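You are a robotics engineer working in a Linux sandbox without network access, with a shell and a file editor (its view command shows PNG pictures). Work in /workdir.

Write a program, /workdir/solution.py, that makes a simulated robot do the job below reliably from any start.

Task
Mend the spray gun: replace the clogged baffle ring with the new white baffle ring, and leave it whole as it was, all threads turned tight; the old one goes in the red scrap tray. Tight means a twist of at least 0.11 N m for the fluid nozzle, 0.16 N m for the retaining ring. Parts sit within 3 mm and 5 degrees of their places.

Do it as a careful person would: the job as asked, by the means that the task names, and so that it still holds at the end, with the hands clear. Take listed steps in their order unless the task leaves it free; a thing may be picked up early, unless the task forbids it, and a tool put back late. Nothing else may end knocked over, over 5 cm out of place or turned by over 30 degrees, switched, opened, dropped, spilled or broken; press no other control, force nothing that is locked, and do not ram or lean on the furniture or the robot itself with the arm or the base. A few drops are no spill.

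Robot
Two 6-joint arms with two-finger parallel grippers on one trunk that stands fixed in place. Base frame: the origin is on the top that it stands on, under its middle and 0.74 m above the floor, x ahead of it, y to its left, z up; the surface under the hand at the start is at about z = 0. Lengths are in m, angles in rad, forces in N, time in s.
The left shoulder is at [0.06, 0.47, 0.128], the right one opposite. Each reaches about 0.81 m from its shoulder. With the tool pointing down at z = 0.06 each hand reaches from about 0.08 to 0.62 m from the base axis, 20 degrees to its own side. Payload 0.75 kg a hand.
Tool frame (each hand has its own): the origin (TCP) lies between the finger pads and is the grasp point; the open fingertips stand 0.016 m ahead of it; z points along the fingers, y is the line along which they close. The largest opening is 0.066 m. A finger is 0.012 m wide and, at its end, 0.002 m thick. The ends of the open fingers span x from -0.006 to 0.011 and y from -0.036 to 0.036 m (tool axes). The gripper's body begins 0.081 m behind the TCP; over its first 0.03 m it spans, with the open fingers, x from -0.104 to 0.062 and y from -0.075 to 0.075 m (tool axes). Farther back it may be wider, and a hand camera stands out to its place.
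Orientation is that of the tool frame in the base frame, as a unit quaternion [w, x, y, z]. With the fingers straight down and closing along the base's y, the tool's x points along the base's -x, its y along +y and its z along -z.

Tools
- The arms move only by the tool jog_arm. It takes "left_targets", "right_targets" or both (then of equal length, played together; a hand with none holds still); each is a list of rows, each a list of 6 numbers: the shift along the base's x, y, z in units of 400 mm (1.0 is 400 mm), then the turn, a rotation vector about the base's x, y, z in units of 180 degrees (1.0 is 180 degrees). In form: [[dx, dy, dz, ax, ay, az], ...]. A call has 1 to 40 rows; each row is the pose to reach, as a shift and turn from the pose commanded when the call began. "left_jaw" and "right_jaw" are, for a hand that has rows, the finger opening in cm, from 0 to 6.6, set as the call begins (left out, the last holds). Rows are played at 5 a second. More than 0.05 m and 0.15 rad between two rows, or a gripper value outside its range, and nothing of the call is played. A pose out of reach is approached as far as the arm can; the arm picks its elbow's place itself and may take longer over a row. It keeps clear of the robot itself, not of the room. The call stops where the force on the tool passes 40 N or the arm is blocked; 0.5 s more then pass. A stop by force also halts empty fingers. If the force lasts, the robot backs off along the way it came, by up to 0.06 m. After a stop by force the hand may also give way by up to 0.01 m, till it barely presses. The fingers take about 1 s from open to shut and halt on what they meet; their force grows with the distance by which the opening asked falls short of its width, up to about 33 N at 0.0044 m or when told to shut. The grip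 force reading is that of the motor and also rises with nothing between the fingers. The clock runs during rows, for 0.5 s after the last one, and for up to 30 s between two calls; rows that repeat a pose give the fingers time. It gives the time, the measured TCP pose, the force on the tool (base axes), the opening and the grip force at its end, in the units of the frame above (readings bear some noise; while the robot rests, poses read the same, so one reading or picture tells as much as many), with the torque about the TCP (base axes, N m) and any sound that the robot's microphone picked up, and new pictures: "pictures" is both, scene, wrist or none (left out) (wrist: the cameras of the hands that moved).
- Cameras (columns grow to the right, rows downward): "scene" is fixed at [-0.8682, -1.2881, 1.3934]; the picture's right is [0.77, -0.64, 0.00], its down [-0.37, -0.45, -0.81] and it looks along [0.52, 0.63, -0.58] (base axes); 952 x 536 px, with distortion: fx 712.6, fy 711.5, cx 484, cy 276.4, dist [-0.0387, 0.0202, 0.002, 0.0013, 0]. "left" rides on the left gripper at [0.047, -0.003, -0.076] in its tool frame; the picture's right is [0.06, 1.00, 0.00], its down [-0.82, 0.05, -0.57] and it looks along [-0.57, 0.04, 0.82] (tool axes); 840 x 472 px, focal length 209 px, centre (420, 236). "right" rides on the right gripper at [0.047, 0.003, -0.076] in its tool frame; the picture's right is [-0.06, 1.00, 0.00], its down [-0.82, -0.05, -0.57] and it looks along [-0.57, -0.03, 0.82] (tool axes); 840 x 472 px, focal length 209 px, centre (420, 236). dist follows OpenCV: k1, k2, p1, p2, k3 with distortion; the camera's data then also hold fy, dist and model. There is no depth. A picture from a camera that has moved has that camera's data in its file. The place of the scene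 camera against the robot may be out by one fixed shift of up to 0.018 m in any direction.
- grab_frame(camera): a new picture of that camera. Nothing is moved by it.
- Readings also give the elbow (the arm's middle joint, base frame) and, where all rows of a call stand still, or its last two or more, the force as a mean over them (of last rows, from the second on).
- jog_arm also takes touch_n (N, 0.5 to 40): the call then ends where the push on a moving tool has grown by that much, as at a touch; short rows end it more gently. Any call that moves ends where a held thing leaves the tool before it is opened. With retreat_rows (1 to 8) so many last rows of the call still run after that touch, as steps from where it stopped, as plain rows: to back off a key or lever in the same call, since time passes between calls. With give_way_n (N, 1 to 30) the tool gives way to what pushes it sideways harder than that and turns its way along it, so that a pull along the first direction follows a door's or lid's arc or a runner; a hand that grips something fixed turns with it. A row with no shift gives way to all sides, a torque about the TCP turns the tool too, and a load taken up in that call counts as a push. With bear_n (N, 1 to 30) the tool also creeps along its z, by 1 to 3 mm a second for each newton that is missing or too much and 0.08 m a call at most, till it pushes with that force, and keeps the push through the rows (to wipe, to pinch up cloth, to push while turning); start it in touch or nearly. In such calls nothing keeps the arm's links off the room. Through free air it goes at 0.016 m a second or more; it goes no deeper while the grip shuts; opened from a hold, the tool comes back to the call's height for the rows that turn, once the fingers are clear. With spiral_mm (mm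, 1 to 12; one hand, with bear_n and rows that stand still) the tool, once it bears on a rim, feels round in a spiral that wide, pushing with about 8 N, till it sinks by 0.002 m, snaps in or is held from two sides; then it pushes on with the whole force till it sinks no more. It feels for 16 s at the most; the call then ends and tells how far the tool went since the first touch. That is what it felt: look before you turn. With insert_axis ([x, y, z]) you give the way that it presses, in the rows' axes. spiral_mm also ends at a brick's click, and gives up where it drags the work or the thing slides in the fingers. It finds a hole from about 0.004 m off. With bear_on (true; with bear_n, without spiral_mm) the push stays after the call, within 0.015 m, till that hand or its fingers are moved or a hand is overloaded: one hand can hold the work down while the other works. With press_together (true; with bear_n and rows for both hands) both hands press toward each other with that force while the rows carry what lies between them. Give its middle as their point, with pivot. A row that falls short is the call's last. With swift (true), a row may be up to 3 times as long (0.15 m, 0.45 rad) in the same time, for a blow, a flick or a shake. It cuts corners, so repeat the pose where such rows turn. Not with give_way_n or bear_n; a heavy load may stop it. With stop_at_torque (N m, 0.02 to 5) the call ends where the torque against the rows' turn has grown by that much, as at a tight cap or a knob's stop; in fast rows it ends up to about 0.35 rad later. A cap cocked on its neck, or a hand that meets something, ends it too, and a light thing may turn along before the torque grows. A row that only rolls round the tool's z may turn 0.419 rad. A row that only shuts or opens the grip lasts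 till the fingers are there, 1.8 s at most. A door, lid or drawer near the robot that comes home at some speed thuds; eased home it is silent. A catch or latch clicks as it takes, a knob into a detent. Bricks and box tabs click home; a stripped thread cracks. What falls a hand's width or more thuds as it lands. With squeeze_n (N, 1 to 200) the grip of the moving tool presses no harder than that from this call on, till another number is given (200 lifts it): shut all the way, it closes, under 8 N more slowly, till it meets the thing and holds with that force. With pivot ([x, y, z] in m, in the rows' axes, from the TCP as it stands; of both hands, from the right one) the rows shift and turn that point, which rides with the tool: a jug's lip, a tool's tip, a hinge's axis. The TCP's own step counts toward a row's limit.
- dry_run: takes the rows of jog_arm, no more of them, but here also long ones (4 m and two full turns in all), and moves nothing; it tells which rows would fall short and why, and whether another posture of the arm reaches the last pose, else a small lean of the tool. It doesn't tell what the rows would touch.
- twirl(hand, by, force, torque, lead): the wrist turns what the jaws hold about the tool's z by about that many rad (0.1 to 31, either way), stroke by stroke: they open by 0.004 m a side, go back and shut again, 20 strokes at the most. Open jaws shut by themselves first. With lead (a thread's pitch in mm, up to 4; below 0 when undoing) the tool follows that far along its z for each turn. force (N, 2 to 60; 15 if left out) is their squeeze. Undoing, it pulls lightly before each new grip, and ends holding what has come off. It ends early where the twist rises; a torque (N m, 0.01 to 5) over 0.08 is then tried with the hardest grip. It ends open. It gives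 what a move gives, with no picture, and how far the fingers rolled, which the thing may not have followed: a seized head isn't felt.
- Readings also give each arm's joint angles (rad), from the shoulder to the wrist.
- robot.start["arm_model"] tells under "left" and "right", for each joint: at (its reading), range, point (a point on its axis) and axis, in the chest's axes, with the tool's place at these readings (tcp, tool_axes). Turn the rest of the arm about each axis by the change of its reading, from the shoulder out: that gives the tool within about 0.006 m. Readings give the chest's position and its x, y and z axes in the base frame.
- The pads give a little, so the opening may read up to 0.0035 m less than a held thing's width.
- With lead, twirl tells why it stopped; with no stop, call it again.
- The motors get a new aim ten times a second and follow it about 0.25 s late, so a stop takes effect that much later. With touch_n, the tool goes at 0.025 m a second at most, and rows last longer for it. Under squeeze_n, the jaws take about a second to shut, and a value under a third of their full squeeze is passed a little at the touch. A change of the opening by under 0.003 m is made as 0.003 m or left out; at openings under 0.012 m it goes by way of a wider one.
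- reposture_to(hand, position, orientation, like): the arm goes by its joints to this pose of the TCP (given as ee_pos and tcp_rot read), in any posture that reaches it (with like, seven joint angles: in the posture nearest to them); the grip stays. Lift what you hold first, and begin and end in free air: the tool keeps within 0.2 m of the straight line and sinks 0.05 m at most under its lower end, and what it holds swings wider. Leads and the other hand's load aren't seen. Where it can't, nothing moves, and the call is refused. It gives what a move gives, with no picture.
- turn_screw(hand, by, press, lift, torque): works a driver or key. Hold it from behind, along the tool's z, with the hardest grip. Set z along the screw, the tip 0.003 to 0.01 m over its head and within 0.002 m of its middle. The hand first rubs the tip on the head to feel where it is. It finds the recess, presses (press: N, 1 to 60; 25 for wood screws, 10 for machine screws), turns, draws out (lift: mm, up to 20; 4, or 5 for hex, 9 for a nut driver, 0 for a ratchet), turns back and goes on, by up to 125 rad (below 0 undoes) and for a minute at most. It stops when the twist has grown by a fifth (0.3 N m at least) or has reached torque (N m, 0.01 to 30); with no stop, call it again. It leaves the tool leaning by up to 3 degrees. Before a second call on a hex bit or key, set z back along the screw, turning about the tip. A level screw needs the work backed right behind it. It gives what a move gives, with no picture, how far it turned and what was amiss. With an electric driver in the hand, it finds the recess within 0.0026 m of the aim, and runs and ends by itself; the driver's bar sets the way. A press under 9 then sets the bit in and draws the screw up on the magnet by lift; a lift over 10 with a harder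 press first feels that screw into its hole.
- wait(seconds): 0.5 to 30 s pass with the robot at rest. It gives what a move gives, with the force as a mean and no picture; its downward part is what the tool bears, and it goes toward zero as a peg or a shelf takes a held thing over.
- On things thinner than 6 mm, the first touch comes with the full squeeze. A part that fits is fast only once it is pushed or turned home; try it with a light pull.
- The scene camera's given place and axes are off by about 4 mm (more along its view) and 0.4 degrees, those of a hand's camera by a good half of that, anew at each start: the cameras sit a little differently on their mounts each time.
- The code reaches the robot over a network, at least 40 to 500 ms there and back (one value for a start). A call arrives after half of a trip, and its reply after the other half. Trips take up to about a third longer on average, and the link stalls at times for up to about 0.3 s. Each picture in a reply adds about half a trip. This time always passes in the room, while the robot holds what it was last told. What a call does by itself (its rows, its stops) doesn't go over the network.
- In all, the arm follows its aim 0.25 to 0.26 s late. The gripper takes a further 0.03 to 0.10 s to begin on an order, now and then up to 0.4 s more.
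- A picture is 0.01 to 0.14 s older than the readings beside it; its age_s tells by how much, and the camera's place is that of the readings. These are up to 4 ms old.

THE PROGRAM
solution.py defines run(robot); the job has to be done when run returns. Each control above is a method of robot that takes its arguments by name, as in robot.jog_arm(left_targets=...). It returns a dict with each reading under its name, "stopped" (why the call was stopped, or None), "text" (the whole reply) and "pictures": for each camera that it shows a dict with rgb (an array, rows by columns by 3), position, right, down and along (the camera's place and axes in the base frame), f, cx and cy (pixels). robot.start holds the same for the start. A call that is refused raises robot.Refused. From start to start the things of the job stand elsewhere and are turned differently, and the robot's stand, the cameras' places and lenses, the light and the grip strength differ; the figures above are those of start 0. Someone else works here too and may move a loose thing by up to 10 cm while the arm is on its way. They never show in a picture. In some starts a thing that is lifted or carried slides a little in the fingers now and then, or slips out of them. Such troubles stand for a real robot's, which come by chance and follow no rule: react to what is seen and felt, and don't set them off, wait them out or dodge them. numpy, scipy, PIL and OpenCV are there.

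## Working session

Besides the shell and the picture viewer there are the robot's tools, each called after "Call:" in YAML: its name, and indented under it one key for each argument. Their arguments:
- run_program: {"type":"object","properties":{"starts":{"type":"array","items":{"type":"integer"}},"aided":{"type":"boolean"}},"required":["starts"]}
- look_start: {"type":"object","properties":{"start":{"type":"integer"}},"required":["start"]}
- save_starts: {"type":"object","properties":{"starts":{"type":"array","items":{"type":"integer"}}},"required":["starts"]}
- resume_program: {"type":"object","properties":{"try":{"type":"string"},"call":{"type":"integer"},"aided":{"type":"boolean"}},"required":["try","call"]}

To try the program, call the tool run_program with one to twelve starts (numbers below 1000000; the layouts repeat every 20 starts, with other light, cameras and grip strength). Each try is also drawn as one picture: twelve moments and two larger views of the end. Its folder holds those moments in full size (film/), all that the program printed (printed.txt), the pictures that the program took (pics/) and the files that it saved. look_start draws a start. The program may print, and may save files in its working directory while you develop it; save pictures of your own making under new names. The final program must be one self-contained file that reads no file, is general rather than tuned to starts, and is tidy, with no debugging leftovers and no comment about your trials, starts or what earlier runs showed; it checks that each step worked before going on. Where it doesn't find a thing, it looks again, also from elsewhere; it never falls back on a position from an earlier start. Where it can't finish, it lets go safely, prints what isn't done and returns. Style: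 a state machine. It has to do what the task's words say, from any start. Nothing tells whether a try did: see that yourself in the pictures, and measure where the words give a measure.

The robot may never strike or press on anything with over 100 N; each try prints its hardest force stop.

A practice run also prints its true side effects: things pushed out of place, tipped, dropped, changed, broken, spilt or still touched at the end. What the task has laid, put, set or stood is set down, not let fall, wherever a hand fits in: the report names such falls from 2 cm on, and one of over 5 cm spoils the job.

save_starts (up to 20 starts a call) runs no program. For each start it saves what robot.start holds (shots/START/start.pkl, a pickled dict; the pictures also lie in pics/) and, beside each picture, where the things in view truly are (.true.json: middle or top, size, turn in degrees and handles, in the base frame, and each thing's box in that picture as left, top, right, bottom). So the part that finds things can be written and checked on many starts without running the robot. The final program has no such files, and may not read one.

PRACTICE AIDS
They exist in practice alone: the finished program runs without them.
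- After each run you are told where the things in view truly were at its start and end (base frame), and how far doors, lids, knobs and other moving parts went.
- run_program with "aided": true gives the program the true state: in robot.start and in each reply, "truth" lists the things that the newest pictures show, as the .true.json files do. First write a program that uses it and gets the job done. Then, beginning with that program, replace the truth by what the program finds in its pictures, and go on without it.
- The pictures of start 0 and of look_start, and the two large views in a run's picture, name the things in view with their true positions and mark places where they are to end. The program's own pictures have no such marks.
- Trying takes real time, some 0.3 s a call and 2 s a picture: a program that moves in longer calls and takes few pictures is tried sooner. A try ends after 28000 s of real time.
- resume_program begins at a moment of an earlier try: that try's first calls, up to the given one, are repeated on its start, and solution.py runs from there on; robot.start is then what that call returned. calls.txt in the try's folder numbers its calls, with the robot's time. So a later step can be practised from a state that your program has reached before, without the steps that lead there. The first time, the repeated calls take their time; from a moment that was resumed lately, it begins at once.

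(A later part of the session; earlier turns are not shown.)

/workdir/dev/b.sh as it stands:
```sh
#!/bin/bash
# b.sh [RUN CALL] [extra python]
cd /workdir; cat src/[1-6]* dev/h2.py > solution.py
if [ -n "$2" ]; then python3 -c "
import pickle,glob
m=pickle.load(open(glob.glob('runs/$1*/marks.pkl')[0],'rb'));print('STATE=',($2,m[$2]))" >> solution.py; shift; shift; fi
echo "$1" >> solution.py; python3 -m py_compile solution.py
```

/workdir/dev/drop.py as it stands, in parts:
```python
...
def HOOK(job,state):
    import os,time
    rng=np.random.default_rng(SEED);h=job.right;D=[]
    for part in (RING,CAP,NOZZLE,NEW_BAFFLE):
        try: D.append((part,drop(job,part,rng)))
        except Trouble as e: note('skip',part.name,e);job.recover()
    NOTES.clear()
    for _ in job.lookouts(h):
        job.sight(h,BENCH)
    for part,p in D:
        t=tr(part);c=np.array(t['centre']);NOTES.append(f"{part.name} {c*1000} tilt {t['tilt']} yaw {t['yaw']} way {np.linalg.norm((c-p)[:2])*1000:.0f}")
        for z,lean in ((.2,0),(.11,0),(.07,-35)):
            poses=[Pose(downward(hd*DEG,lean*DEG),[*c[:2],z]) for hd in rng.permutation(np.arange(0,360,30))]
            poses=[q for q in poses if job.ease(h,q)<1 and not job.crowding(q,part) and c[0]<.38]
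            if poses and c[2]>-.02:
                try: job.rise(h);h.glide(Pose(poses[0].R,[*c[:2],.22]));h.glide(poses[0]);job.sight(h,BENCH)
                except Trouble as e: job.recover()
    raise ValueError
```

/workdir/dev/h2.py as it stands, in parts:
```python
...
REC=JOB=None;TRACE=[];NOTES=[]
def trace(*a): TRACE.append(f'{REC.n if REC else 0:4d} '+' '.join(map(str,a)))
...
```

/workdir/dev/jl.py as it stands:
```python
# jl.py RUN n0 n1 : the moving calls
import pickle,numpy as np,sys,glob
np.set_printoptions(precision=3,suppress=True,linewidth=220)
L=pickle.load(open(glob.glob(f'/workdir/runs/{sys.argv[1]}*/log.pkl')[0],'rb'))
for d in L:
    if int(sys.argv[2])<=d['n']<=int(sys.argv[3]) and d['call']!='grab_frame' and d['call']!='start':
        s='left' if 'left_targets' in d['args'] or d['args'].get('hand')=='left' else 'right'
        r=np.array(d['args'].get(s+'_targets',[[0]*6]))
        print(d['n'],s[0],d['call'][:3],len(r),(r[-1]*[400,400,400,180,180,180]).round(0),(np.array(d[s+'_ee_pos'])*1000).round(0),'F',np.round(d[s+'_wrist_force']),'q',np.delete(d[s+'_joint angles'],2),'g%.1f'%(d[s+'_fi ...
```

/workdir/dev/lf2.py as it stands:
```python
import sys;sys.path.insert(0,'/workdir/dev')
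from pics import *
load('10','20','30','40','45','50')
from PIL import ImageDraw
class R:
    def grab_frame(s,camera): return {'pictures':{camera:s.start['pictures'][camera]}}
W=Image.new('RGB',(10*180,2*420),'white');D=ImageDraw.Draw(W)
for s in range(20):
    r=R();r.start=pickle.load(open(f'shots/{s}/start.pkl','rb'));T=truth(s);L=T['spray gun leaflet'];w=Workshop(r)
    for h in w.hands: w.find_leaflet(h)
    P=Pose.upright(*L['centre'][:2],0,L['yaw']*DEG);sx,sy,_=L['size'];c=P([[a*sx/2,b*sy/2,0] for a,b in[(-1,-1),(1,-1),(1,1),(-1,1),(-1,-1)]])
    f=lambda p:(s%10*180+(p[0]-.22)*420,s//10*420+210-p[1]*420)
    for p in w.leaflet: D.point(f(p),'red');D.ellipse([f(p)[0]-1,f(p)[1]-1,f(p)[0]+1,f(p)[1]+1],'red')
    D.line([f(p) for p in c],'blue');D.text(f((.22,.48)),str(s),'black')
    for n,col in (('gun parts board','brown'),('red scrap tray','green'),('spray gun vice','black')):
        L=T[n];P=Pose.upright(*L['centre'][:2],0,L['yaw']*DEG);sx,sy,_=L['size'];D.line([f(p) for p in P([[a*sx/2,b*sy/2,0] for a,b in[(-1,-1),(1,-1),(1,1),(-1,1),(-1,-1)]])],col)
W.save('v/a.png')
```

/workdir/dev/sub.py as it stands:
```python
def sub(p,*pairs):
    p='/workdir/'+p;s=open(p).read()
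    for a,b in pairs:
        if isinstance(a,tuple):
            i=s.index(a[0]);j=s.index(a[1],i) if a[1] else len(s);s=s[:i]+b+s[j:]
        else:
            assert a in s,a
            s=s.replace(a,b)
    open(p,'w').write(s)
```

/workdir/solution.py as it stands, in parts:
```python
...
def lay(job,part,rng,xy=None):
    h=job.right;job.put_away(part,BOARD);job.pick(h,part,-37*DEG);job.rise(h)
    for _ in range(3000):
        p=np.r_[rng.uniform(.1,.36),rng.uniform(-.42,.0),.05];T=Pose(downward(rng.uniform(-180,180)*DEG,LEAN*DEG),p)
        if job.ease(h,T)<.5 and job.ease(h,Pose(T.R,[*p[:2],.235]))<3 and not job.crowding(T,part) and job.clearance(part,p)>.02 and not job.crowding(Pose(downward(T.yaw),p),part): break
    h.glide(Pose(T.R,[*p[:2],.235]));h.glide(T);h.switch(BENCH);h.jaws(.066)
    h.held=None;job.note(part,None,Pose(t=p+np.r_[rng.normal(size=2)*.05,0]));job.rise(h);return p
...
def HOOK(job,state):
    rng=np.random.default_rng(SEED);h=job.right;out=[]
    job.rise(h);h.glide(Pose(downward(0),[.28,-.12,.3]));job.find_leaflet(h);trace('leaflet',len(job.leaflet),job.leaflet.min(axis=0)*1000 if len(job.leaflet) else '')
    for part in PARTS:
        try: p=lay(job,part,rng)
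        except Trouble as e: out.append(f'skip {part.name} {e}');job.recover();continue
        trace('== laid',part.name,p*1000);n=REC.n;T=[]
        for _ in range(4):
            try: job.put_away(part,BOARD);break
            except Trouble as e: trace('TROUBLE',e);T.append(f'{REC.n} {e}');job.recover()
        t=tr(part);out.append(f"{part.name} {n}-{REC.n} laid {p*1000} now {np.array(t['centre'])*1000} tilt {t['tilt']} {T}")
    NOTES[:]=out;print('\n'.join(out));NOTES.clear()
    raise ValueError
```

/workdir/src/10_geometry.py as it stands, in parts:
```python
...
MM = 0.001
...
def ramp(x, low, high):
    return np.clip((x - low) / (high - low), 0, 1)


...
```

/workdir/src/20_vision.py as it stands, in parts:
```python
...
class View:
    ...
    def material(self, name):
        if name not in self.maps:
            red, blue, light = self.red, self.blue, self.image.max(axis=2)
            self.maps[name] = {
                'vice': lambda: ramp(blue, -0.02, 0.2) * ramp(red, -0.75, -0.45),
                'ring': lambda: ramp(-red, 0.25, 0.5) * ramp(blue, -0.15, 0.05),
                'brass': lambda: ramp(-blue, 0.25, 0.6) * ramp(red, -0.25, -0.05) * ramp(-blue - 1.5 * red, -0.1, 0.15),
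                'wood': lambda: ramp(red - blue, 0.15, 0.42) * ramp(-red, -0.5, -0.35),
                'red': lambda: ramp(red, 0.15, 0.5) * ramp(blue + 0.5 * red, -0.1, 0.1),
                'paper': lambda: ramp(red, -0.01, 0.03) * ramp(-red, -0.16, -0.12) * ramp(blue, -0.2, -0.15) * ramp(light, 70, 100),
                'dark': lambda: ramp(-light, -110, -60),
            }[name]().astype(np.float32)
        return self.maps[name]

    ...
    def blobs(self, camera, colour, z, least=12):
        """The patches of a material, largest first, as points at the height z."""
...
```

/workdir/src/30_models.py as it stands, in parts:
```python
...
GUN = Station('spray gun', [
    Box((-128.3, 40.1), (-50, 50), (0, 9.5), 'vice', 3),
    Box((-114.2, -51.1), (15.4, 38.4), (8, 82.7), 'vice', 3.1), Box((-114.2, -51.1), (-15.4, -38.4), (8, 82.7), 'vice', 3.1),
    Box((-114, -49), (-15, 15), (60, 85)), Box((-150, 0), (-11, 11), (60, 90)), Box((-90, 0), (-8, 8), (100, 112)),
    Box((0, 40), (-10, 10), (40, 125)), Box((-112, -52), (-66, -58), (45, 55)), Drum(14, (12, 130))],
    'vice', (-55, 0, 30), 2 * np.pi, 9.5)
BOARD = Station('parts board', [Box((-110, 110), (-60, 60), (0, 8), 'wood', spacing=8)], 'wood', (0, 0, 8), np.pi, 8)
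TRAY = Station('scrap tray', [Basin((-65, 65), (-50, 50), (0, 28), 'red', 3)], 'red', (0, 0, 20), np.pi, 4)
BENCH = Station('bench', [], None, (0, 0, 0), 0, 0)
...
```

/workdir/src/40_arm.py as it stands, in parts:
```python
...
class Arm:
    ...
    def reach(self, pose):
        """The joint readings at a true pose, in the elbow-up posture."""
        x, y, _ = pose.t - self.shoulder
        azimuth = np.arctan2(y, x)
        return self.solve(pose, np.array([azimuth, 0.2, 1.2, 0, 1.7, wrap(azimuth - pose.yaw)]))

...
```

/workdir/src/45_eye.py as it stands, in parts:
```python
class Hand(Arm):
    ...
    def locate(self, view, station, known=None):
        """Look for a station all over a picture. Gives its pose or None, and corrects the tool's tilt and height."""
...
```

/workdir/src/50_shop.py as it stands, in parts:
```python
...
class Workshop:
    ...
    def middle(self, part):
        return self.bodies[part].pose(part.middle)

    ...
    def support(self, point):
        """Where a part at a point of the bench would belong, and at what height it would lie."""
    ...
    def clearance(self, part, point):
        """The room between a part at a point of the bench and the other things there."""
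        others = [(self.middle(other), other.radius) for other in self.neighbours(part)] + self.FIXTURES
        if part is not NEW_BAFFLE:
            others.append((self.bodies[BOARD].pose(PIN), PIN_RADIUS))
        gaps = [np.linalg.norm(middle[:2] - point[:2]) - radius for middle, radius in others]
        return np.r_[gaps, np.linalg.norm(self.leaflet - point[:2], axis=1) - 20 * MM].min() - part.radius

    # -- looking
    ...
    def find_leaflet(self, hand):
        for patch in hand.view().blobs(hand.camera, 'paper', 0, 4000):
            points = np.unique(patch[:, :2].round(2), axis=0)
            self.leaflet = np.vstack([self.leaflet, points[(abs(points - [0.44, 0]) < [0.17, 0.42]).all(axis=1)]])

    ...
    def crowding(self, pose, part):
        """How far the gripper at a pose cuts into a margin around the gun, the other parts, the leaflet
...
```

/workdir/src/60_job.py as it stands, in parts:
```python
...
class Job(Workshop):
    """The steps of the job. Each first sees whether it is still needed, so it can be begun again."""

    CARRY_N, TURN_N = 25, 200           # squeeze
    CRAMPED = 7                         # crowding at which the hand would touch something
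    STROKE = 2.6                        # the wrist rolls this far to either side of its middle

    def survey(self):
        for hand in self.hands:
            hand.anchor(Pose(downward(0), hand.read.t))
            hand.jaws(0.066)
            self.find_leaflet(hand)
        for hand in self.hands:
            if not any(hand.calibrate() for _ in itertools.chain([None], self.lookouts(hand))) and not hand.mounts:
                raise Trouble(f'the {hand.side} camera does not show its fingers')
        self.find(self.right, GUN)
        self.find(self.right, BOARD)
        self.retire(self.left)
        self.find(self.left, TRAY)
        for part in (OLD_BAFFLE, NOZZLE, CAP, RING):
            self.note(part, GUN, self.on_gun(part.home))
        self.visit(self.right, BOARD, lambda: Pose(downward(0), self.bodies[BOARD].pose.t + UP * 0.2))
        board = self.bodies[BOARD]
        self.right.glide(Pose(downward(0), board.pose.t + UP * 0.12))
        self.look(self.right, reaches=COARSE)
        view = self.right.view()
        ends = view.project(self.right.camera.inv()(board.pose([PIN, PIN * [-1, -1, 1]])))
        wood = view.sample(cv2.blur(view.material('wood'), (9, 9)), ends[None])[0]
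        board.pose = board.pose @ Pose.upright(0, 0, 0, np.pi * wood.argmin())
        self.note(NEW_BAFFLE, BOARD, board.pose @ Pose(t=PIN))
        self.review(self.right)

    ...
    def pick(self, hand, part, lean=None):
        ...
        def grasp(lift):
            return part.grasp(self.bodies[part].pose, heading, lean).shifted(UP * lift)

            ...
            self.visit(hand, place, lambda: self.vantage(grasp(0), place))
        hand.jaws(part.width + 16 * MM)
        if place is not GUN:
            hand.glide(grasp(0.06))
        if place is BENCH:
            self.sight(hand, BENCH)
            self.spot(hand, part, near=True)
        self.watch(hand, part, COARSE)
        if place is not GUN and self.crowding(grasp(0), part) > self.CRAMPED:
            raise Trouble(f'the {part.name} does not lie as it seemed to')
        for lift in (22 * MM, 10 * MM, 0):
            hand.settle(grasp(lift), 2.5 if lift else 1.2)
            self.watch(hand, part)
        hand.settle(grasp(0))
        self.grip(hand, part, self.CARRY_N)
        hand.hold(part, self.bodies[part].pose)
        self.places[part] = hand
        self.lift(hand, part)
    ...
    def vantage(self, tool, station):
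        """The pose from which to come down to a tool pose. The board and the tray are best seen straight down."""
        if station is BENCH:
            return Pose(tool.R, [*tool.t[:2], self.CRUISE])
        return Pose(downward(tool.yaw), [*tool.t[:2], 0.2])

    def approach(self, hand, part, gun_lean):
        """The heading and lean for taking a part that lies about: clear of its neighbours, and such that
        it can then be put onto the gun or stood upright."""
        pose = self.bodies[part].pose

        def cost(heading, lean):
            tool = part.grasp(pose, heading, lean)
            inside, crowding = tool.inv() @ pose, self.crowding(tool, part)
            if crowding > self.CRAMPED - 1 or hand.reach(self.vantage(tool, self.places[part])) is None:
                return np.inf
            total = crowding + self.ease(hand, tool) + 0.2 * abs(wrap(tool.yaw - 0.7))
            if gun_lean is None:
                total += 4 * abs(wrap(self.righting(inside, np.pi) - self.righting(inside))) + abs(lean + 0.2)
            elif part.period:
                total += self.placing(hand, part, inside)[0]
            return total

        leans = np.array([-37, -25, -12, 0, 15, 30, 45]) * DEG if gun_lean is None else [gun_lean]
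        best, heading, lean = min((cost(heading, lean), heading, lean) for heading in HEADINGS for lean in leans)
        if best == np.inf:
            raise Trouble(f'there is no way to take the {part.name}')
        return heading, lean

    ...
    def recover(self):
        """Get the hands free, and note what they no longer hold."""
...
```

View /workdir/v/a.png

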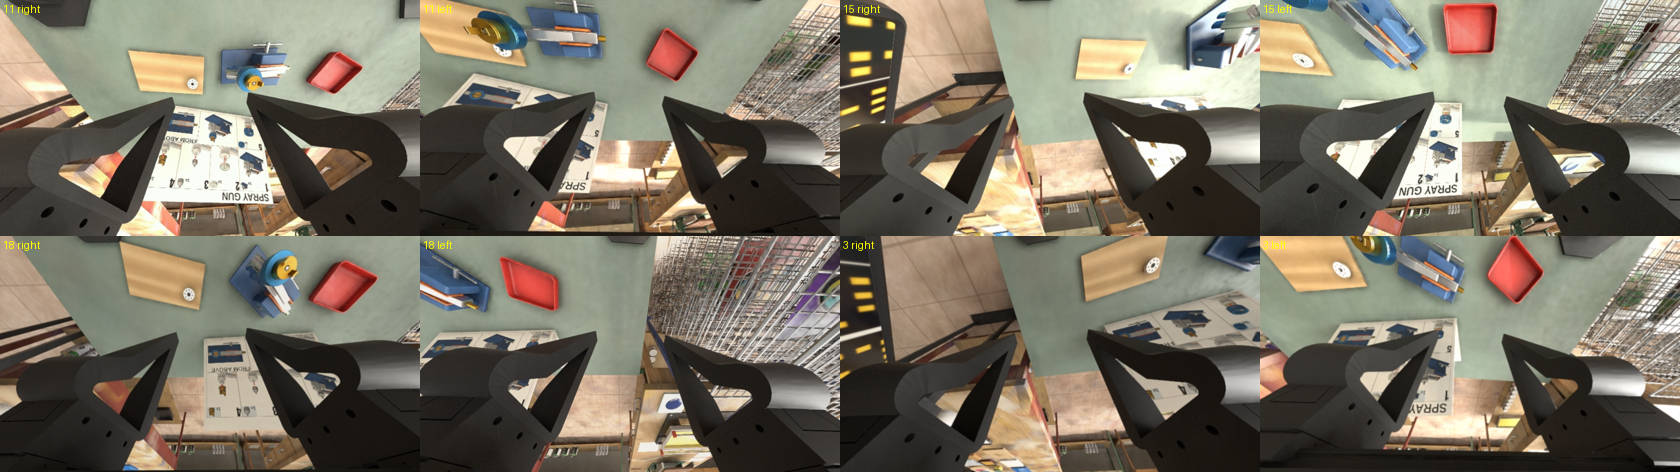

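```bash
cd /workdir; cat > /tmp/e8.py <<'EOF'
import sys;sys.path.insert(0,'/workdir/dev')
from sub import sub
sub('src/20_vision.py',("""                'paper': lambda: ramp(red, -0.01, 0.03) * ramp(-red, -0.16, -0.12) * ramp(blue, -0.2, -0.15) * ramp(light, 70, 100),
""","""                'paper': lambda: np.maximum(ramp(red, -0.01, 0.03) * ramp(light, 70, 100), ramp(light, 242, 250))
                * ramp(-red, -0.16, -0.12) * ramp(blue, -0.2, -0.15),
"""))
sub('src/50_shop.py',("""        for patch in hand.view().blobs(hand.camera, 'paper', 0, 4000):
""","""        \"\"\"Level the hand by any station in sight, and note what is seen of the leaflet.\"\"\"
        view = hand.view()
        any(hand.locate(view, station) for station in (GUN, BOARD, TRAY))
        for patch in view.blobs(hand.camera, 'paper', 0, 3000):
"""))
sub('src/60_job.py',("            self.find_leaflet(hand)\n",""),
("""does not show its fingers')
""","""does not show its fingers')
            self.find_leaflet(hand)
"""),
("""        board = self.bodies[BOARD]
""","""        self.find_leaflet(self.right)
        board = self.bodies[BOARD]
"""),
("""        if place is not GUN and self.crowding(grasp(0), part) > self.CRAMPED:
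""","""        if place is BENCH and self.crowding(grasp(0), part) > self.CRAMPED + 1:
"""),
("""            if crowding > self.CRAMPED - 1 or hand.reach(self.vantage(tool, self.places[part])) is None:
""","""            if place is BENCH and crowding > self.CRAMPED or hand.reach(self.vantage(tool, place)) is None:
"""),
("""        pose = self.bodies[part].pose

        def cost(heading, lean):""","""        pose, place = self.bodies[part].pose, self.places[part]

        def cost(heading, lean):"""),
("CRAMPED = 7 ","CRAMPED = 6 "))
sub('dev/lf2.py',("p[0]-.22)*420","p[0]-.18)*400"),("for n,col in (('gun parts board','brown'),('red scrap tray','green'),('spray gun vice','black')):","for n,col in (('gun parts board','brown'),):"))
EOF
python3 /tmp/e8.py; python3 dev/lf2.py
```

```text
(no output)
```

View /workdir/v/a.png

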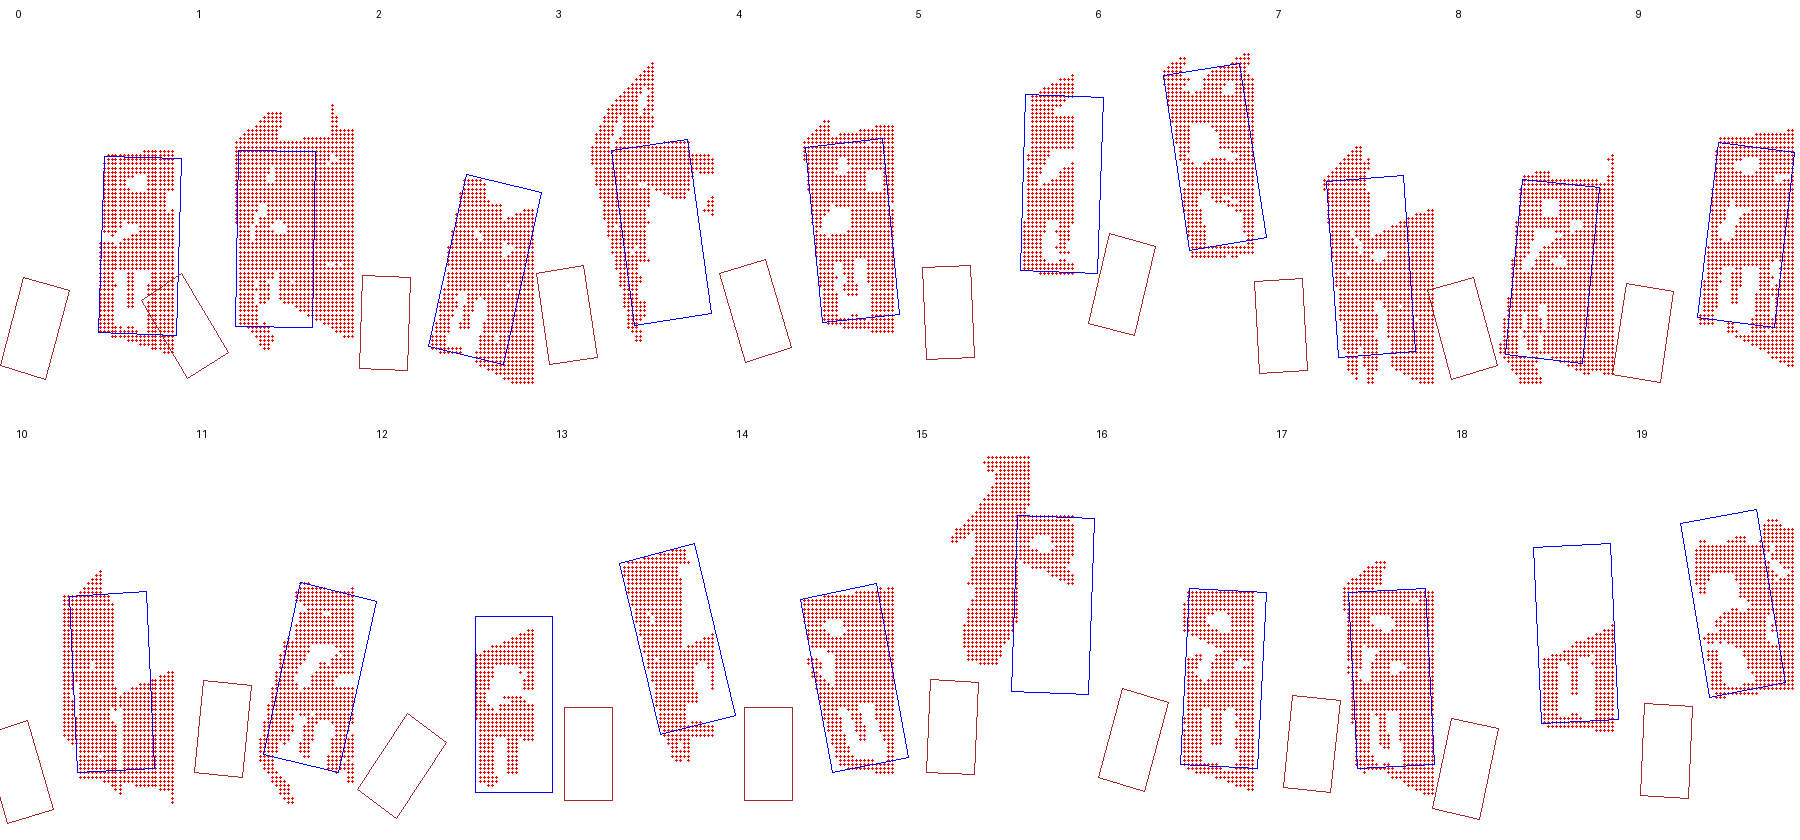

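```bash
cd /workdir; cat > /tmp/e9.py <<'EOF'
import sys;sys.path.insert(0,'/workdir/dev')
from sub import sub
sub('src/50_shop.py',("""        gaps = [np.linalg.norm(middle[:2] - point[:2]) - radius for middle, radius in others]
        return np.r_[gaps, np.linalg.norm(self.leaflet - point[:2], axis=1) - 20 * MM].min() - part.radius
""","""        if self.support(point)[0] is BENCH and len(self.leaflet):
            others.append((self.leaflet[np.linalg.norm(self.leaflet - point[:2], axis=1).argmin()], 20 * MM))
        return min(np.linalg.norm(middle[:2] - point[:2]) - radius for middle, radius in others) - part.radius
"""))
sub('dev/lay.hook',("""            except Trouble as e: trace('TROUBLE',e);T.append(f'{REC.n} {e}');job.recover()""","""            except Trouble as e:
                trace('TROUBLE',e);T.append(f'{REC.n} {str(e)[:90]}')
                try: job.recover()
                except Trouble as e: trace('TROUBLE in recover',e)"""),
("        except Trouble as e: out.append(f'skip {part.name} {e}');job.recover();continue","        except Trouble as e: out.append(f'skip {REC.n} {part.name} {e}');job.recover();job.recover();continue"))
EOF
python3 /tmp/e9.py; sed -n 1,12p runs/036_start5/trace.txt | cut -c1-150; grep -n -i "trouble\|skip" runs/036_start5/trace.txt | cut -c1-200;  python3 dev/jl.py 036_start5 284 296 | cut -c1-200
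```

```text
 257 == scrap the old baffle
 260 leaflet 78 [ 490. -150.]
 262 r sight parts board True [ 298.9 -240.7] -87 err[-0.3  0.6 -0.   0.   0.   0.8] rel[-28.7   2.7 200.6] h75 
 265 r look16 False rel[-30.9   1.2  85.2] h75 BOA52/52 NOZ22/56 | nozzle[-19.8  -0.2   8. ] true [ 299. -224.] z8 y-168 t0
 266 r look16 False rel[-31.    1.2  85.2] h75 BOA52/52 NOZ22/57 | nozzle[-19.8  -0.2   8. ] true [ 299. -224.] z8 y-168 t0
 273 r sight parts board True [ 302.  -243.2] -87 err[-0.7  0.8 -0.   0.   0.   0.5] rel[ 88.1   3.9 199.3] h-45 
 276 r look16 True rel[87.6  5.5 88.1] h-45 BOA71/72 RIN96/96 | ring[81.9  0.2  7.3] true [ 306. -326.] z8 y-170 t0
 279 r look8 True rel[88.5  6.3 46.7] h-45 BOA52/54 RIN96/96 | ring[82.1  0.4  7.3] true [ 306. -326.] z8 y-170 t0
 281 r look8 True rel[89.   6.2 35.5] h-44 BOA44/50 RIN95/96 | ring[82.   0.4  7.5] true [ 306. -326.] z8 y-170 t0
 283 r look8 True rel[88.7  7.  27.4] h-44 BOA42/48 RIN92/96 | ring[82.1  0.4  7.6] true [ 306. -326.] z8 y-170 t0
 286 grip retaining ring 45.5
 297 r sight parts board True [ 300.1 -240.8] -87 err[-0.4  0.3 -0.   0.   0.   1.1] rel[-71.8  30.  196.3] h-0 
34: 358 TROUBLE the place for the white baffle ring is taken
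38: 370 TROUBLE the place for the white baffle ring is taken
42: 382 TROUBLE the place for the white baffle ring is taken
43: 386 TROUBLE scrap the old baffle : the right arm was stopped: stopped in row 5 (right hand): the held thing left the tool; the commanded pose is now the measured one
284 r jog 5 [ 0.  0.  0. -0.  0. -0.] [ 314. -333.   26.] F [ 5.  1. -2.] q [0.155 0.269 2.11  0.534 1.241 0.627] g61.6 
285 r jog 5 [-0.  0.  0.  0.  0.  0.] [ 313. -333.   26.] F [ 2.  1. -2.] q [0.155 0.267 2.11  0.532 1.246 0.63 ] g61.6 
286 r jog 6 [0. 0. 0. 0. 0. 0.] [ 313. -334.   26.] F [4. 0. 0.] q [0.155 0.267 2.11  0.531 1.246 0.628] g45.5 
287 r jog 6 [-0. -0.  4. -0. -0.  0.] [ 313. -334.   31.] F [ 2.  0. -2.] q [0.155 0.251 2.11  0.529 1.255 0.637] g45.5 
288 r jog 6 [-0.  0.  6. -0. -0. -0.] [ 313. -334.   36.] F [-0.  0. -2.] q [0.154 0.237 2.11  0.529 1.264 0.644] g45.5 
289 r jog 11 [ -3.  -1. 198.   0.   0.   0.] [ 313. -334.  139.] F [ 0.  1. -1.] q [0.14  0.037 1.977 0.524 1.559 0.812] g4.2 stopped in row 5
290 r jog 1 [0. 0. 0. 0. 0. 0.] [ 313. -334.  139.] F [ 2. -0.  2.] q [0.14  0.037 1.977 0.52  1.559 0.812] g0.0 
291 r jog 6 [0. 0. 0. 0. 0. 0.] [ 313. -334.  139.] F [1. 0. 2.] q [0.14  0.037 1.977 0.522 1.559 0.81 ] g14.0 
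292 r jog 7 [ 0. -0. 98.  0. -1.  0.] [ 316. -334.  236.] F [ 3.  2. -0.] q [ 0.138 -0.051  1.74   0.539  1.827  0.967] g14.0 
293 r rep 1 [0 0 0 0 0 0] [ 316. -335.  236.] F [0. 0. 4.] q [ 0.138 -0.049  1.742  0.538  1.827  0.967] g14.0 
294 l jog 1 [0. 0. 0. 0. 0. 0.] [247. 423. 292.] F [-0. -1.  1.] q [ 0.248 -0.532  1.848 -0.003  1.812  0.246] g66.0 
295 l jog 6 [0. 0. 0. 0. 0. 0.] [247. 423. 292.] F [-0.  0.  0.] q [ 0.248 -0.532  1.848 -0.003  1.812  0.246] g66.0 
296 r jog 12 [ 11. 166. -33. -16. -36.  43.] [ 327. -168.  195.] F [2. 3. 2.] q [ 0.85   0.155  1.484 -0.005  1.51   0.85 ] g14.0 
```

```bash
cd /workdir; grep "== scrap" runs/031_start{1,3,8,11}/trace.txt; dev/b.sh 031_start3 $(grep "== scrap" runs/031_start3/trace.txt | awk '{print $1}') "SEED=3;LEAN=50;PARTS=(NOZZLE,RING,NEW_BAFFLE,CAP)$(echo; cat dev/lay.hook)"
```

```text
runs/031_start1/trace.txt: 248 == scrap the old baffle
runs/031_start3/trace.txt: 276 == scrap the old baffle
runs/031_start8/trace.txt: 262 == scrap the old baffle
runs/031_start11/trace.txt: 246 == scrap the old baffle
```

Call:
resume_program:
  try: "031_start3"
  call: 276
  aided: true

```text
start 3: the program ran to its end; ended at 1696 s after 547 calls; force stops 2, the hardest at 41 N; side effects: none; picture: runs/037_start3/film.png
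truly, at the start (base frame, m): spray gun vice middle [0.232, 0.079, 0.083], turned -111.0 degrees; white baffle ring middle [0.255, -0.173, 0.019], turned -81.0 degrees; brass air cap middle [0.218, 0.025, 0.173], turned -111.0 degrees; fluid nozzle middle [0.218, 0.025, 0.167], turned -111.0 degrees; retaining ring middle [0.218, 0.025, 0.149], turned -111.0 degrees; red scrap tray inside top [0.219, 0.304, 0.004], turned -120.0 degrees; first print browser page middle [0.313, -0.692, 0.553], turned to -44.0 degrees (shut -55.0, open 55.0); red scrap tray middle [0.219, 0.304, 0.014], turned -120.0 degrees; second print browser page middle [0.296, -0.757, 0.553], turned to -36.0 degrees (shut -55.0, open 55.0); spray gun leaflet middle [0.483, -0.053, 0.133], turned -82.0 degrees; gun parts board middle [0.247, -0.251, 0.011], turned -81.0 degrees
truly, at the end (base frame, m): spray gun vice middle [0.232, 0.079, 0.083], turned -111.0 degrees; white baffle ring middle [0.147, -0.191, 0.005], turned -108.0 degrees; brass air cap middle [0.156, -0.12, 0.015], turned 117.0 degrees; fluid nozzle middle [0.099, -0.26, 0.008], turned 91.0 degrees; retaining ring middle [0.265, -0.351, 0.02], turned -154.0 degrees; clogged baffle ring middle [0.218, 0.025, 0.15], turned -111.0 degrees; red scrap tray inside top [0.219, 0.304, 0.004], turned -120.0 degrees; gun parts board middle [0.248, -0.251, 0.011], turned -81.0 degrees; red scrap tray middle [0.219, 0.304, 0.014], turned -120.0 degrees; spray gun leaflet middle [0.483, -0.053, 0.133], turned -82.0 degrees
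truly, parts that move: first print browser page turns from -55 (shut) to 55 (open) degrees: -44 at the start, -44 to -44 on the way, -44 at the end; second print browser page turns from -55 (shut) to 55 (open) degrees: -36 at the start, -36 to -36 on the way, -36 at the end
fluid nozzle 308-433 laid [ 129.6 -255.7   50. ] now [  99. -260.    8.] tilt 118 ['342 the right arm was stopped: stopped in row 5 (right hand): the force on the tool passed its', '372 the fingers did not shut on the fluid nozzle', '403 the fingers did not shut on the fluid nozzle', '428 the fingers did not shut on the fluid nozzle']
retaining ring 458-513 laid [ 211.4 -101.3   50. ] now [ 264. -350.   20.] tilt 0 []
white baffle ring 538-662 laid [ 171.6 -184.    50. ] now [ 147. -191.    5.] tilt 180 ['560 the white baffle ring is not where it was', '586 the white baffle ring is not where it was', '613 the white baffle ring is not where it was', '656 the right arm was stopped: stopped in row 5 (right hand): the force on the tool passed its']
air cap 682-823 laid [ 146.9 -106.3   50. ] now [ 156. -120.   15.] tilt 97 ['725 the air cap is not where it was', '755 the air cap is not where it was', '783 the air cap is not where it was', '818 the air cap is not where it was']

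END scrap the old baffle 823 cpu 134
```

```bash
cd /workdir; cat runs/037*/printed.txt | cut -c1-330 | head -8; grep -n "TROUBLE\|laid\|spot\|grip\|False" runs/037*/trace.txt | cut -c1-190
```

```text
fluid nozzle 308-433 laid [ 129.6 -255.7   50. ] now [  99. -260.    8.] tilt 118 ['342 the right arm was stopped: stopped in row 5 (right hand): the force on the tool passed its', '372 the fingers did not shut on the fluid nozzle', '403 the fingers did not shut on the fluid nozzle', '428 the fingers did not shut on the fluid no
retaining ring 458-513 laid [ 211.4 -101.3   50. ] now [ 264. -350.   20.] tilt 0 []
white baffle ring 538-662 laid [ 171.6 -184.    50. ] now [ 147. -191.    5.] tilt 180 ['560 the white baffle ring is not where it was', '586 the white baffle ring is not where it was', '613 the white baffle ring is not where it was', '656 the right arm was stopped: stopped in row 5 (right hand): the force on the tool passed its
air cap 682-823 laid [ 146.9 -106.3   50. ] now [ 156. -120.   15.] tilt 97 ['725 the air cap is not where it was', '755 the air cap is not where it was', '783 the air cap is not where it was', '818 the air cap is not where it was']

END scrap the old baffle 823 cpu 134
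8: 301 grip fluid nozzle 18.7
9: 308 == laid fluid nozzle [ 129.6 -255.7   50. ]
11: 313 r spot fluid nozzle False [ 115.5 -289.1   58. ] t0 a0 true [  92. -255.] z-9 y81 t120 rel[ 116.1 -288.1   97.4] h-0 NOZ1/22
13: 318 r spot fluid nozzle True [  79.5 -264.     8. ] t0 a0 true [  92. -255.] z-9 y81 t120 rel[ 114.8 -390.2  163. ] h-0 NOZ19/41
15: 323 r spot fluid nozzle True [  88.6 -255.1    8. ] t0 a0 true [  92. -255.] z-9 y81 t120 rel[  79.1 -264.7   96.2] h90 NOZ14/41
18: 330 r spot fluid nozzle False [  88.6 -255.1    8. ] t0 a0 true [  92. -255.] z-9 y81 t120 rel[  90.8 -254.2   79.5] h45 NOZ11/41
22: 342 TROUBLE the right arm was stopped: stopped in row 5 (right hand): the force on the tool passed its limit at 40 N (the readings are from after the stop); the commanded pose is now the
25: 354 r spot fluid nozzle False [  92.7 -254.5    8. ] t0 a0 true [  92. -255.] z-9 y81 t120 rel[  96.1 -252.2   75.7] h45 NOZ13/41
29: 363 r look8 False rel[  92.9 -250.    20.6] h45 NOZ13/59 | nozzle[  88.9 -253.6   -0.1] true [  92. -255.] z-9 y81 t120
31: 372 grip fluid nozzle 32.4
32: 372 TROUBLE the fingers did not shut on the fluid nozzle
35: 383 r spot fluid nozzle False [  89.4 -253.5    7.9] t0 a0 true [  93. -258.] z-8 y88 t119 rel[  93.9 -251.9   77.1] h45 NOZ17/40
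40: 403 grip fluid nozzle 32.0
41: 403 TROUBLE the fingers did not shut on the fluid nozzle
44: 414 r spot fluid nozzle True [  91.2 -256.5    8. ] t0 a0 true [  96. -259.] z-8 y89 t119 rel[  96.  -256.6   78.4] h45 NOZ12/41
49: 428 grip fluid nozzle 33.1
50: 428 TROUBLE the fingers did not shut on the fluid nozzle
56: 451 grip retaining ring 46.1
57: 458 == laid retaining ring [ 211.4 -101.3   50. ]
59: 463 r spot retaining ring True [ 206.7 -102.2   23.4] t90 a-48 true [213. -89.] z-6 y41 t90 rel[276.8 -66.  104.1] h-0 RIN3/23
60: 467 r sight spray gun False [209.8  16.9] -106 err[-4.5  1.2 -0.   0.   0.   6.8] rel[ 207.4 -104.4   99.3] h135 
61: 468 r spot retaining ring True [209.5 -88.4  23.4] t90 a136 true [213. -89.] z-6 y41 t90 rel[ 207.4 -104.4   99.3] h135 RIN9/65
63: 474 r sight spray gun False [204.5  17.1] -106 err[-3.5  1.7  0.   0.   0.   3.2] rel[211.3 -91.2  89. ] h-44 
64: 475 r spot retaining ring True [210.7 -89.2  23.4] t90 a-44 true [213. -89.] z-6 y41 t90 rel[211.3 -91.2  89. ] h-44 RIN4/69
69: 492 grip retaining ring 44.6
72: 500 r look16 False rel[88.4 -5.5 97.6] h105 BOA49/60 | held[99.4 -5.2 88.8] tl[-56.1  -0.6] in[12.5 -0.   6.5] 47/65 true [ 256. -339.] z61 y-167 t78 | cap[35.2 -0.4  8.1] y30.1 true [ 2
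77: 512 r spot retaining ring True [ 262.  -353.3   18. ] t0 a0 true [ 264. -350.] z8 y-154 t0 rel[87.6 -1.1 91.6] h104 RIN6/78
84: 531 grip white baffle ring 32.0
85: 538 == laid white baffle ring [ 171.6 -184.    50. ]
87: 543 r spot white baffle ring True [ 149.3 -189.8    4.2] t180 a0 true [ 147. -191.] z0 y-108 t180 rel[ 145.4 -149.   101.7] h-0 NEW2/10
89: 548 r spot white baffle ring True [ 143.4 -184.3    4.2] t180 a-0 true [ 147. -191.] z0 y-108 t180 rel[ 148.7 -188.8   99.1] h90 NEW5/36
92: 555 r spot white baffle ring True [ 144.8 -183.    16.5] t90 a29 true [ 147. -191.] z0 y-108 t180 rel[ 139.4 -187.8   77.8] h30 NEW5/47
94: 559 r look8 False rel[ 135.6 -188.6   45.4] h26 NEW19/59 | ring[ 132.8 -190.6   16.5] y-19.5 true [ 147. -191.] z0 y-108 t180
95: 560 r look16 False rel[ 135.6 -188.6   45.4] h26 NEW14/59 | ring[ 132.8 -190.6   16.5] y-19.5 true [ 147. -191.] z0 y-108 t180
96: 560 TROUBLE the white baffle ring is not where it was
98: 570 r spot white baffle ring True [ 146.4 -185.9    4.2] t180 a-0 true [ 147. -191.] z0 y-108 t180 rel[ 133.5 -189.9   88.7] h0 NEW6/31
100: 575 r spot white baffle ring True [ 143.6 -183.1    4.2] t180 a0 true [ 147. -191.] z0 y-108 t180 rel[ 146.8 -187.9   99.8] h90 NEW5/28
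103: 581 r spot white baffle ring True [ 145.  -182.5   16.5] t90 a-153 true [ 147. -191.] z0 y-108 t180 rel[ 138.9 -186.9   76.6] h30 NEW9/33
105: 585 r look8 False rel[ 134.6 -188.8   44.2] h28 NEW14/59 | ring[ 139.2 -186.2   16.5] y-16.2 true [ 147. -191.] z0 y-108 t180
106: 586 r look16 False rel[ 134.6 -188.8   44.2] h28 NEW16/59 | ring[ 139.2 -186.2   16.5] y-16.2 true [ 147. -191.] z0 y-108 t180
107: 586 TROUBLE the white baffle ring is not where it was
109: 596 r spot white baffle ring True [ 146.9 -187.2    4.2] t180 a-0 true [ 147. -191.] z0 y-108 t180 rel[ 137.5 -186.2   97.3] h-0 NEW0/34
111: 601 r spot white baffle ring True [ 143.  -184.3    4.2] t180 a0 true [ 147. -191.] z0 y-108 t180 rel[ 148.7 -188.9   96.8] h90 NEW5/60
114: 608 r spot white baffle ring True [ 145.6 -183.4   16.5] t90 a-153 true [ 147. -191.] z0 y-108 t180 rel[ 138.5 -185.2   78.6] h30 NEW4/48
116: 612 r look8 False rel[ 136.2 -189.6   44.4] h24 NEW16/59 | ring[ 141.2 -186.5   16.5] y-20.4 true [ 147. -191.] z0 y-108 t180
117: 613 r look16 False rel[ 136.2 -189.6   44.4] h24 NEW22/59 | ring[ 141.2 -186.5   16.5] y-20.4 true [ 147. -191.] z0 y-108 t180
118: 613 TROUBLE the white baffle ring is not where it was
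120: 623 r spot white baffle ring True [ 146.5 -187.8    4.2] t180 a0 true [ 147. -191.] z0 y-108 t180 rel[ 141.4 -187.5   98.6] h-0 NEW5/40
122: 628 r spot white baffle ring True [ 142.9 -185.5    4.2] t180 a0 true [ 147. -191.] z0 y-108 t180 rel[ 145.9 -188.4   95.8] h90 NEW5/49
125: 634 r spot white baffle ring True [ 146.5 -187.3    4.2] t180 a0 true [ 147. -191.] z0 y-108 t180 rel[ 147.4 -179.9   65.6] h45 NEW0/45
130: 656 TROUBLE the right arm was stopped: stopped in row 5 (right hand): the force on the tool passed its limit at 41 N (the readings are from after the stop); the commanded pose is now th
136: 675 grip air cap 27.7
137: 682 == laid air cap [ 146.9 -106.3   50. ]
138: 687 r sight spray gun False [204.5  17.1] -106 err[ 1.1 -1.7 -0.  -0.  -0.   2.8] rel[ 99.3 -66.5  89.3] h-1 
139: 688 r spot air cap False [ 98.7 -68.5  66. ] t0 a0 true [ 148. -114.] z-9 y178 t134 rel[ 99.3 -66.5  89.3] h-1 CAP23/67
141: 693 r spot air cap False [ 98.7 -68.5  66. ] t0 a0 true [ 148. -114.] z-9 y178 t134 rel[196.6 -68.9 147.6] h44 CAP26/64
143: 698 r spot air cap False [ 98.7 -68.5  66. ] t0 a0 true [ 148. -114.] z-9 y178 t134 rel[  99.  -167.4   98.2] h-0 CAP16/22
145: 703 r spot air cap False [ 98.7 -68.5  66. ] t0 a0 true [ 148. -114.] z-9 y178 t134 rel[99.3 31.6 99.3] h45 CAP11/55
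147: 708 r spot air cap True [ 143.9 -114.1   15.1] t96 a-83 true [ 148. -114.] z-9 y178 t134 rel[ 199.5 -167.5   97.7] h-0 CAP21/65
149: 713 r spot air cap True [ 148.6 -108.7   15.1] t96 a-85 true [ 148. -114.] z-9 y178 t134 rel[ 146.6 -113.5   98.7] h90 CAP21/64
150: 715 r sight parts board False [ 261.9 -237. ] -76 err[-0.5 -0.1  0.   0.   0.  -0.9] rel[ 148.4 -113.2  235.8] h95 
151: 718 r sight spray gun False [218.3  41. ] -106 err[-0.5 -0.1  0.   0.   0.  -0.9] rel[ 148.8 -110.8   78.5] h95 
152: 719 r spot air cap True [ 150.7 -101.2   15.1] t96 a178 true [ 148. -114.] z-9 y178 t134 rel[ 148.8 -110.8   78.5] h95 CAP13/65
154: 724 r look8 False rel[ 149.6 -102.    42.8] h-3 CAP20/67 | cap[ 167.2 -103.3   16.8] y-2.6 true [ 148. -114.] z-9 y178 t134
155: 725 r look16 False rel[ 149.6 -102.    42.8] h-3 CAP22/65 | cap[ 167.2 -103.3   16.8] y-2.6 true [ 148. -114.] z-9 y178 t134
156: 725 TROUBLE the air cap is not where it was
158: 735 r spot air cap False [ 151.3 -102.6   15.1] t96 a177 true [ 148. -114.] z-9 y178 t134 rel[ 167.5 -105.7   98.7] h0 CAP25/65
160: 740 r spot air cap True [ 140.6 -110.3   15.1] t96 a-90 true [ 148. -114.] z-9 y178 t134 rel[ 165.5 -202.    99.8] h0 CAP18/64
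162: 745 r spot air cap True [ 149.2 -107.    15.1] t96 a-86 true [ 148. -114.] z-9 y178 t134 rel[ 140.6 -109.5   96.9] h90 CAP34/65
163: 747 r sight spray gun False [207.8  39.1] -105 err[ 0.5 -0.8 -0.   0.   0.  -4.5] rel[ 147.7 -110.1  238.3] h94 
164: 750 r sight spray gun False [207.8  39.1] -105 err[ 0.5 -0.8 -0.   0.   0.  -4.5] rel[ 150.8 -109.2   78.2] h94 
165: 751 r spot air cap False [ 149.2 -107.    15.1] t96 a-86 true [ 148. -114.] z-9 y178 t134 rel[ 150.8 -109.2   78.2] h94 CAP11/64
167: 754 r look8 False rel[ 153.4 -107.5   41.7] h95 CAP23/67 | cap[151.7 -91.   16.8] y-84.7 true [ 148. -114.] z-9 y178 t134
168: 755 r look16 False rel[ 153.4 -107.5   41.7] h95 CAP17/67 | cap[151.7 -91.   16.8] y-84.7 true [ 148. -114.] z-9 y178 t134
169: 755 TROUBLE the air cap is not where it was
170: 764 r sight spray gun False [207.8  39.1] -105 err[-4.3 -1.2  0.  -0.   0.  -5.7] rel[151.8 -97.4 100.3] h0 
171: 765 r spot air cap False [ 153.2 -106.8   15.1] t96 a-85 true [ 148. -114.] z-9 y178 t134 rel[151.8 -97.4 100.3] h0 CAP19/65
173: 770 r spot air cap True [ 141.7 -113.8   15.1] t96 a-92 true [ 148. -114.] z-9 y178 t134 rel[ 151.5 -192.    99.8] h-0 CAP12/65
175: 775 r spot air cap True [ 149.1 -107.8   15.1] t96 a-91 true [ 148. -114.] z-9 y178 t134 rel[ 140.  -112.    97.9] h90 CAP33/65
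176: 777 r sight spray gun False [208.2  39.1] -104 err[ 0.6 -0.9  0.   0.   0.  -5.8] rel[ 150.4 -108.8  236.8] h89 
178: 781 r spot air cap True [ 144.3 -110.2   15.1] t96 a176 true [ 148. -114.] z-9 y178 t134 rel[ 148.7 -111.8   79.2] h89 CAP12/55
179: 782 r look16 False rel[ 148.7 -111.8   79.2] h89 CAP24/64 | cap[ 160.1 -111.3   16.8] y-4.0 true [ 148. -114.] z-9 y178 t134
180: 783 r look16 False rel[ 148.7 -111.8   79.2] h89 CAP24/64 | cap[ 160.1 -111.3   16.8] y-4.0 true [ 148. -114.] z-9 y178 t134
181: 783 TROUBLE the air cap is not where it was
182: 792 r sight spray gun False [211.6  36. ] -108 err[ 2.3  3.5 -0.   0.   0.  -6.4] rel[ 160.6 -111.3   98.7] h0 
183: 793 r spot air cap False [ 144.3 -110.2   15.1] t96 a176 true [ 148. -114.] z-9 y178 t134 rel[ 160.6 -111.3   98.7] h0 CAP6/65
184: 797 r sight spray gun False [211.6  36. ] -108 err[ 2.3  3.5 -0.   0.   0.  -6.4] rel[  61.8 -110.7   97.6] h-0 
185: 798 r spot air cap True [135.6 -97.5  15.1] t96 a-123 true [ 148. -114.] z-9 y178 t134 rel[  61.8 -110.7   97.6] h-0 CAP20/64
187: 803 r spot air cap True [149.5 -99.5  15.1] t96 a74 true [ 148. -114.] z-9 y178 t134 rel[138.3 -97.2 103.8] h90 CAP28/65
190: 810 r spot air cap True [ 148.8 -109.6   15.1] t96 a-91 true [ 148. -114.] z-9 y178 t134 rel[ 148.6 -100.1   81.2] h74 CAP25/64
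192: 813 r look8 False rel[ 148.4 -108.5   42.9] h89 CAP26/68 | cap[149.  -94.3  16.8] y89.2 true [ 148. -114.] z-9 y178 t134
195: 817 r look8 False rel[ 148.5 -107.7   30.7] h-85 CAP16/62 | cap[146.5 -90.4  16.8] y-85.2 true [ 154. -122.] z-11 y125 t107
196: 818 r look16 False rel[ 148.5 -107.7   30.7] h-85 CAP15/64 | cap[146.5 -90.4  16.8] y-85.2 true [ 154. -122.] z-11 y125 t107
197: 818 TROUBLE the air cap is not where it was
```

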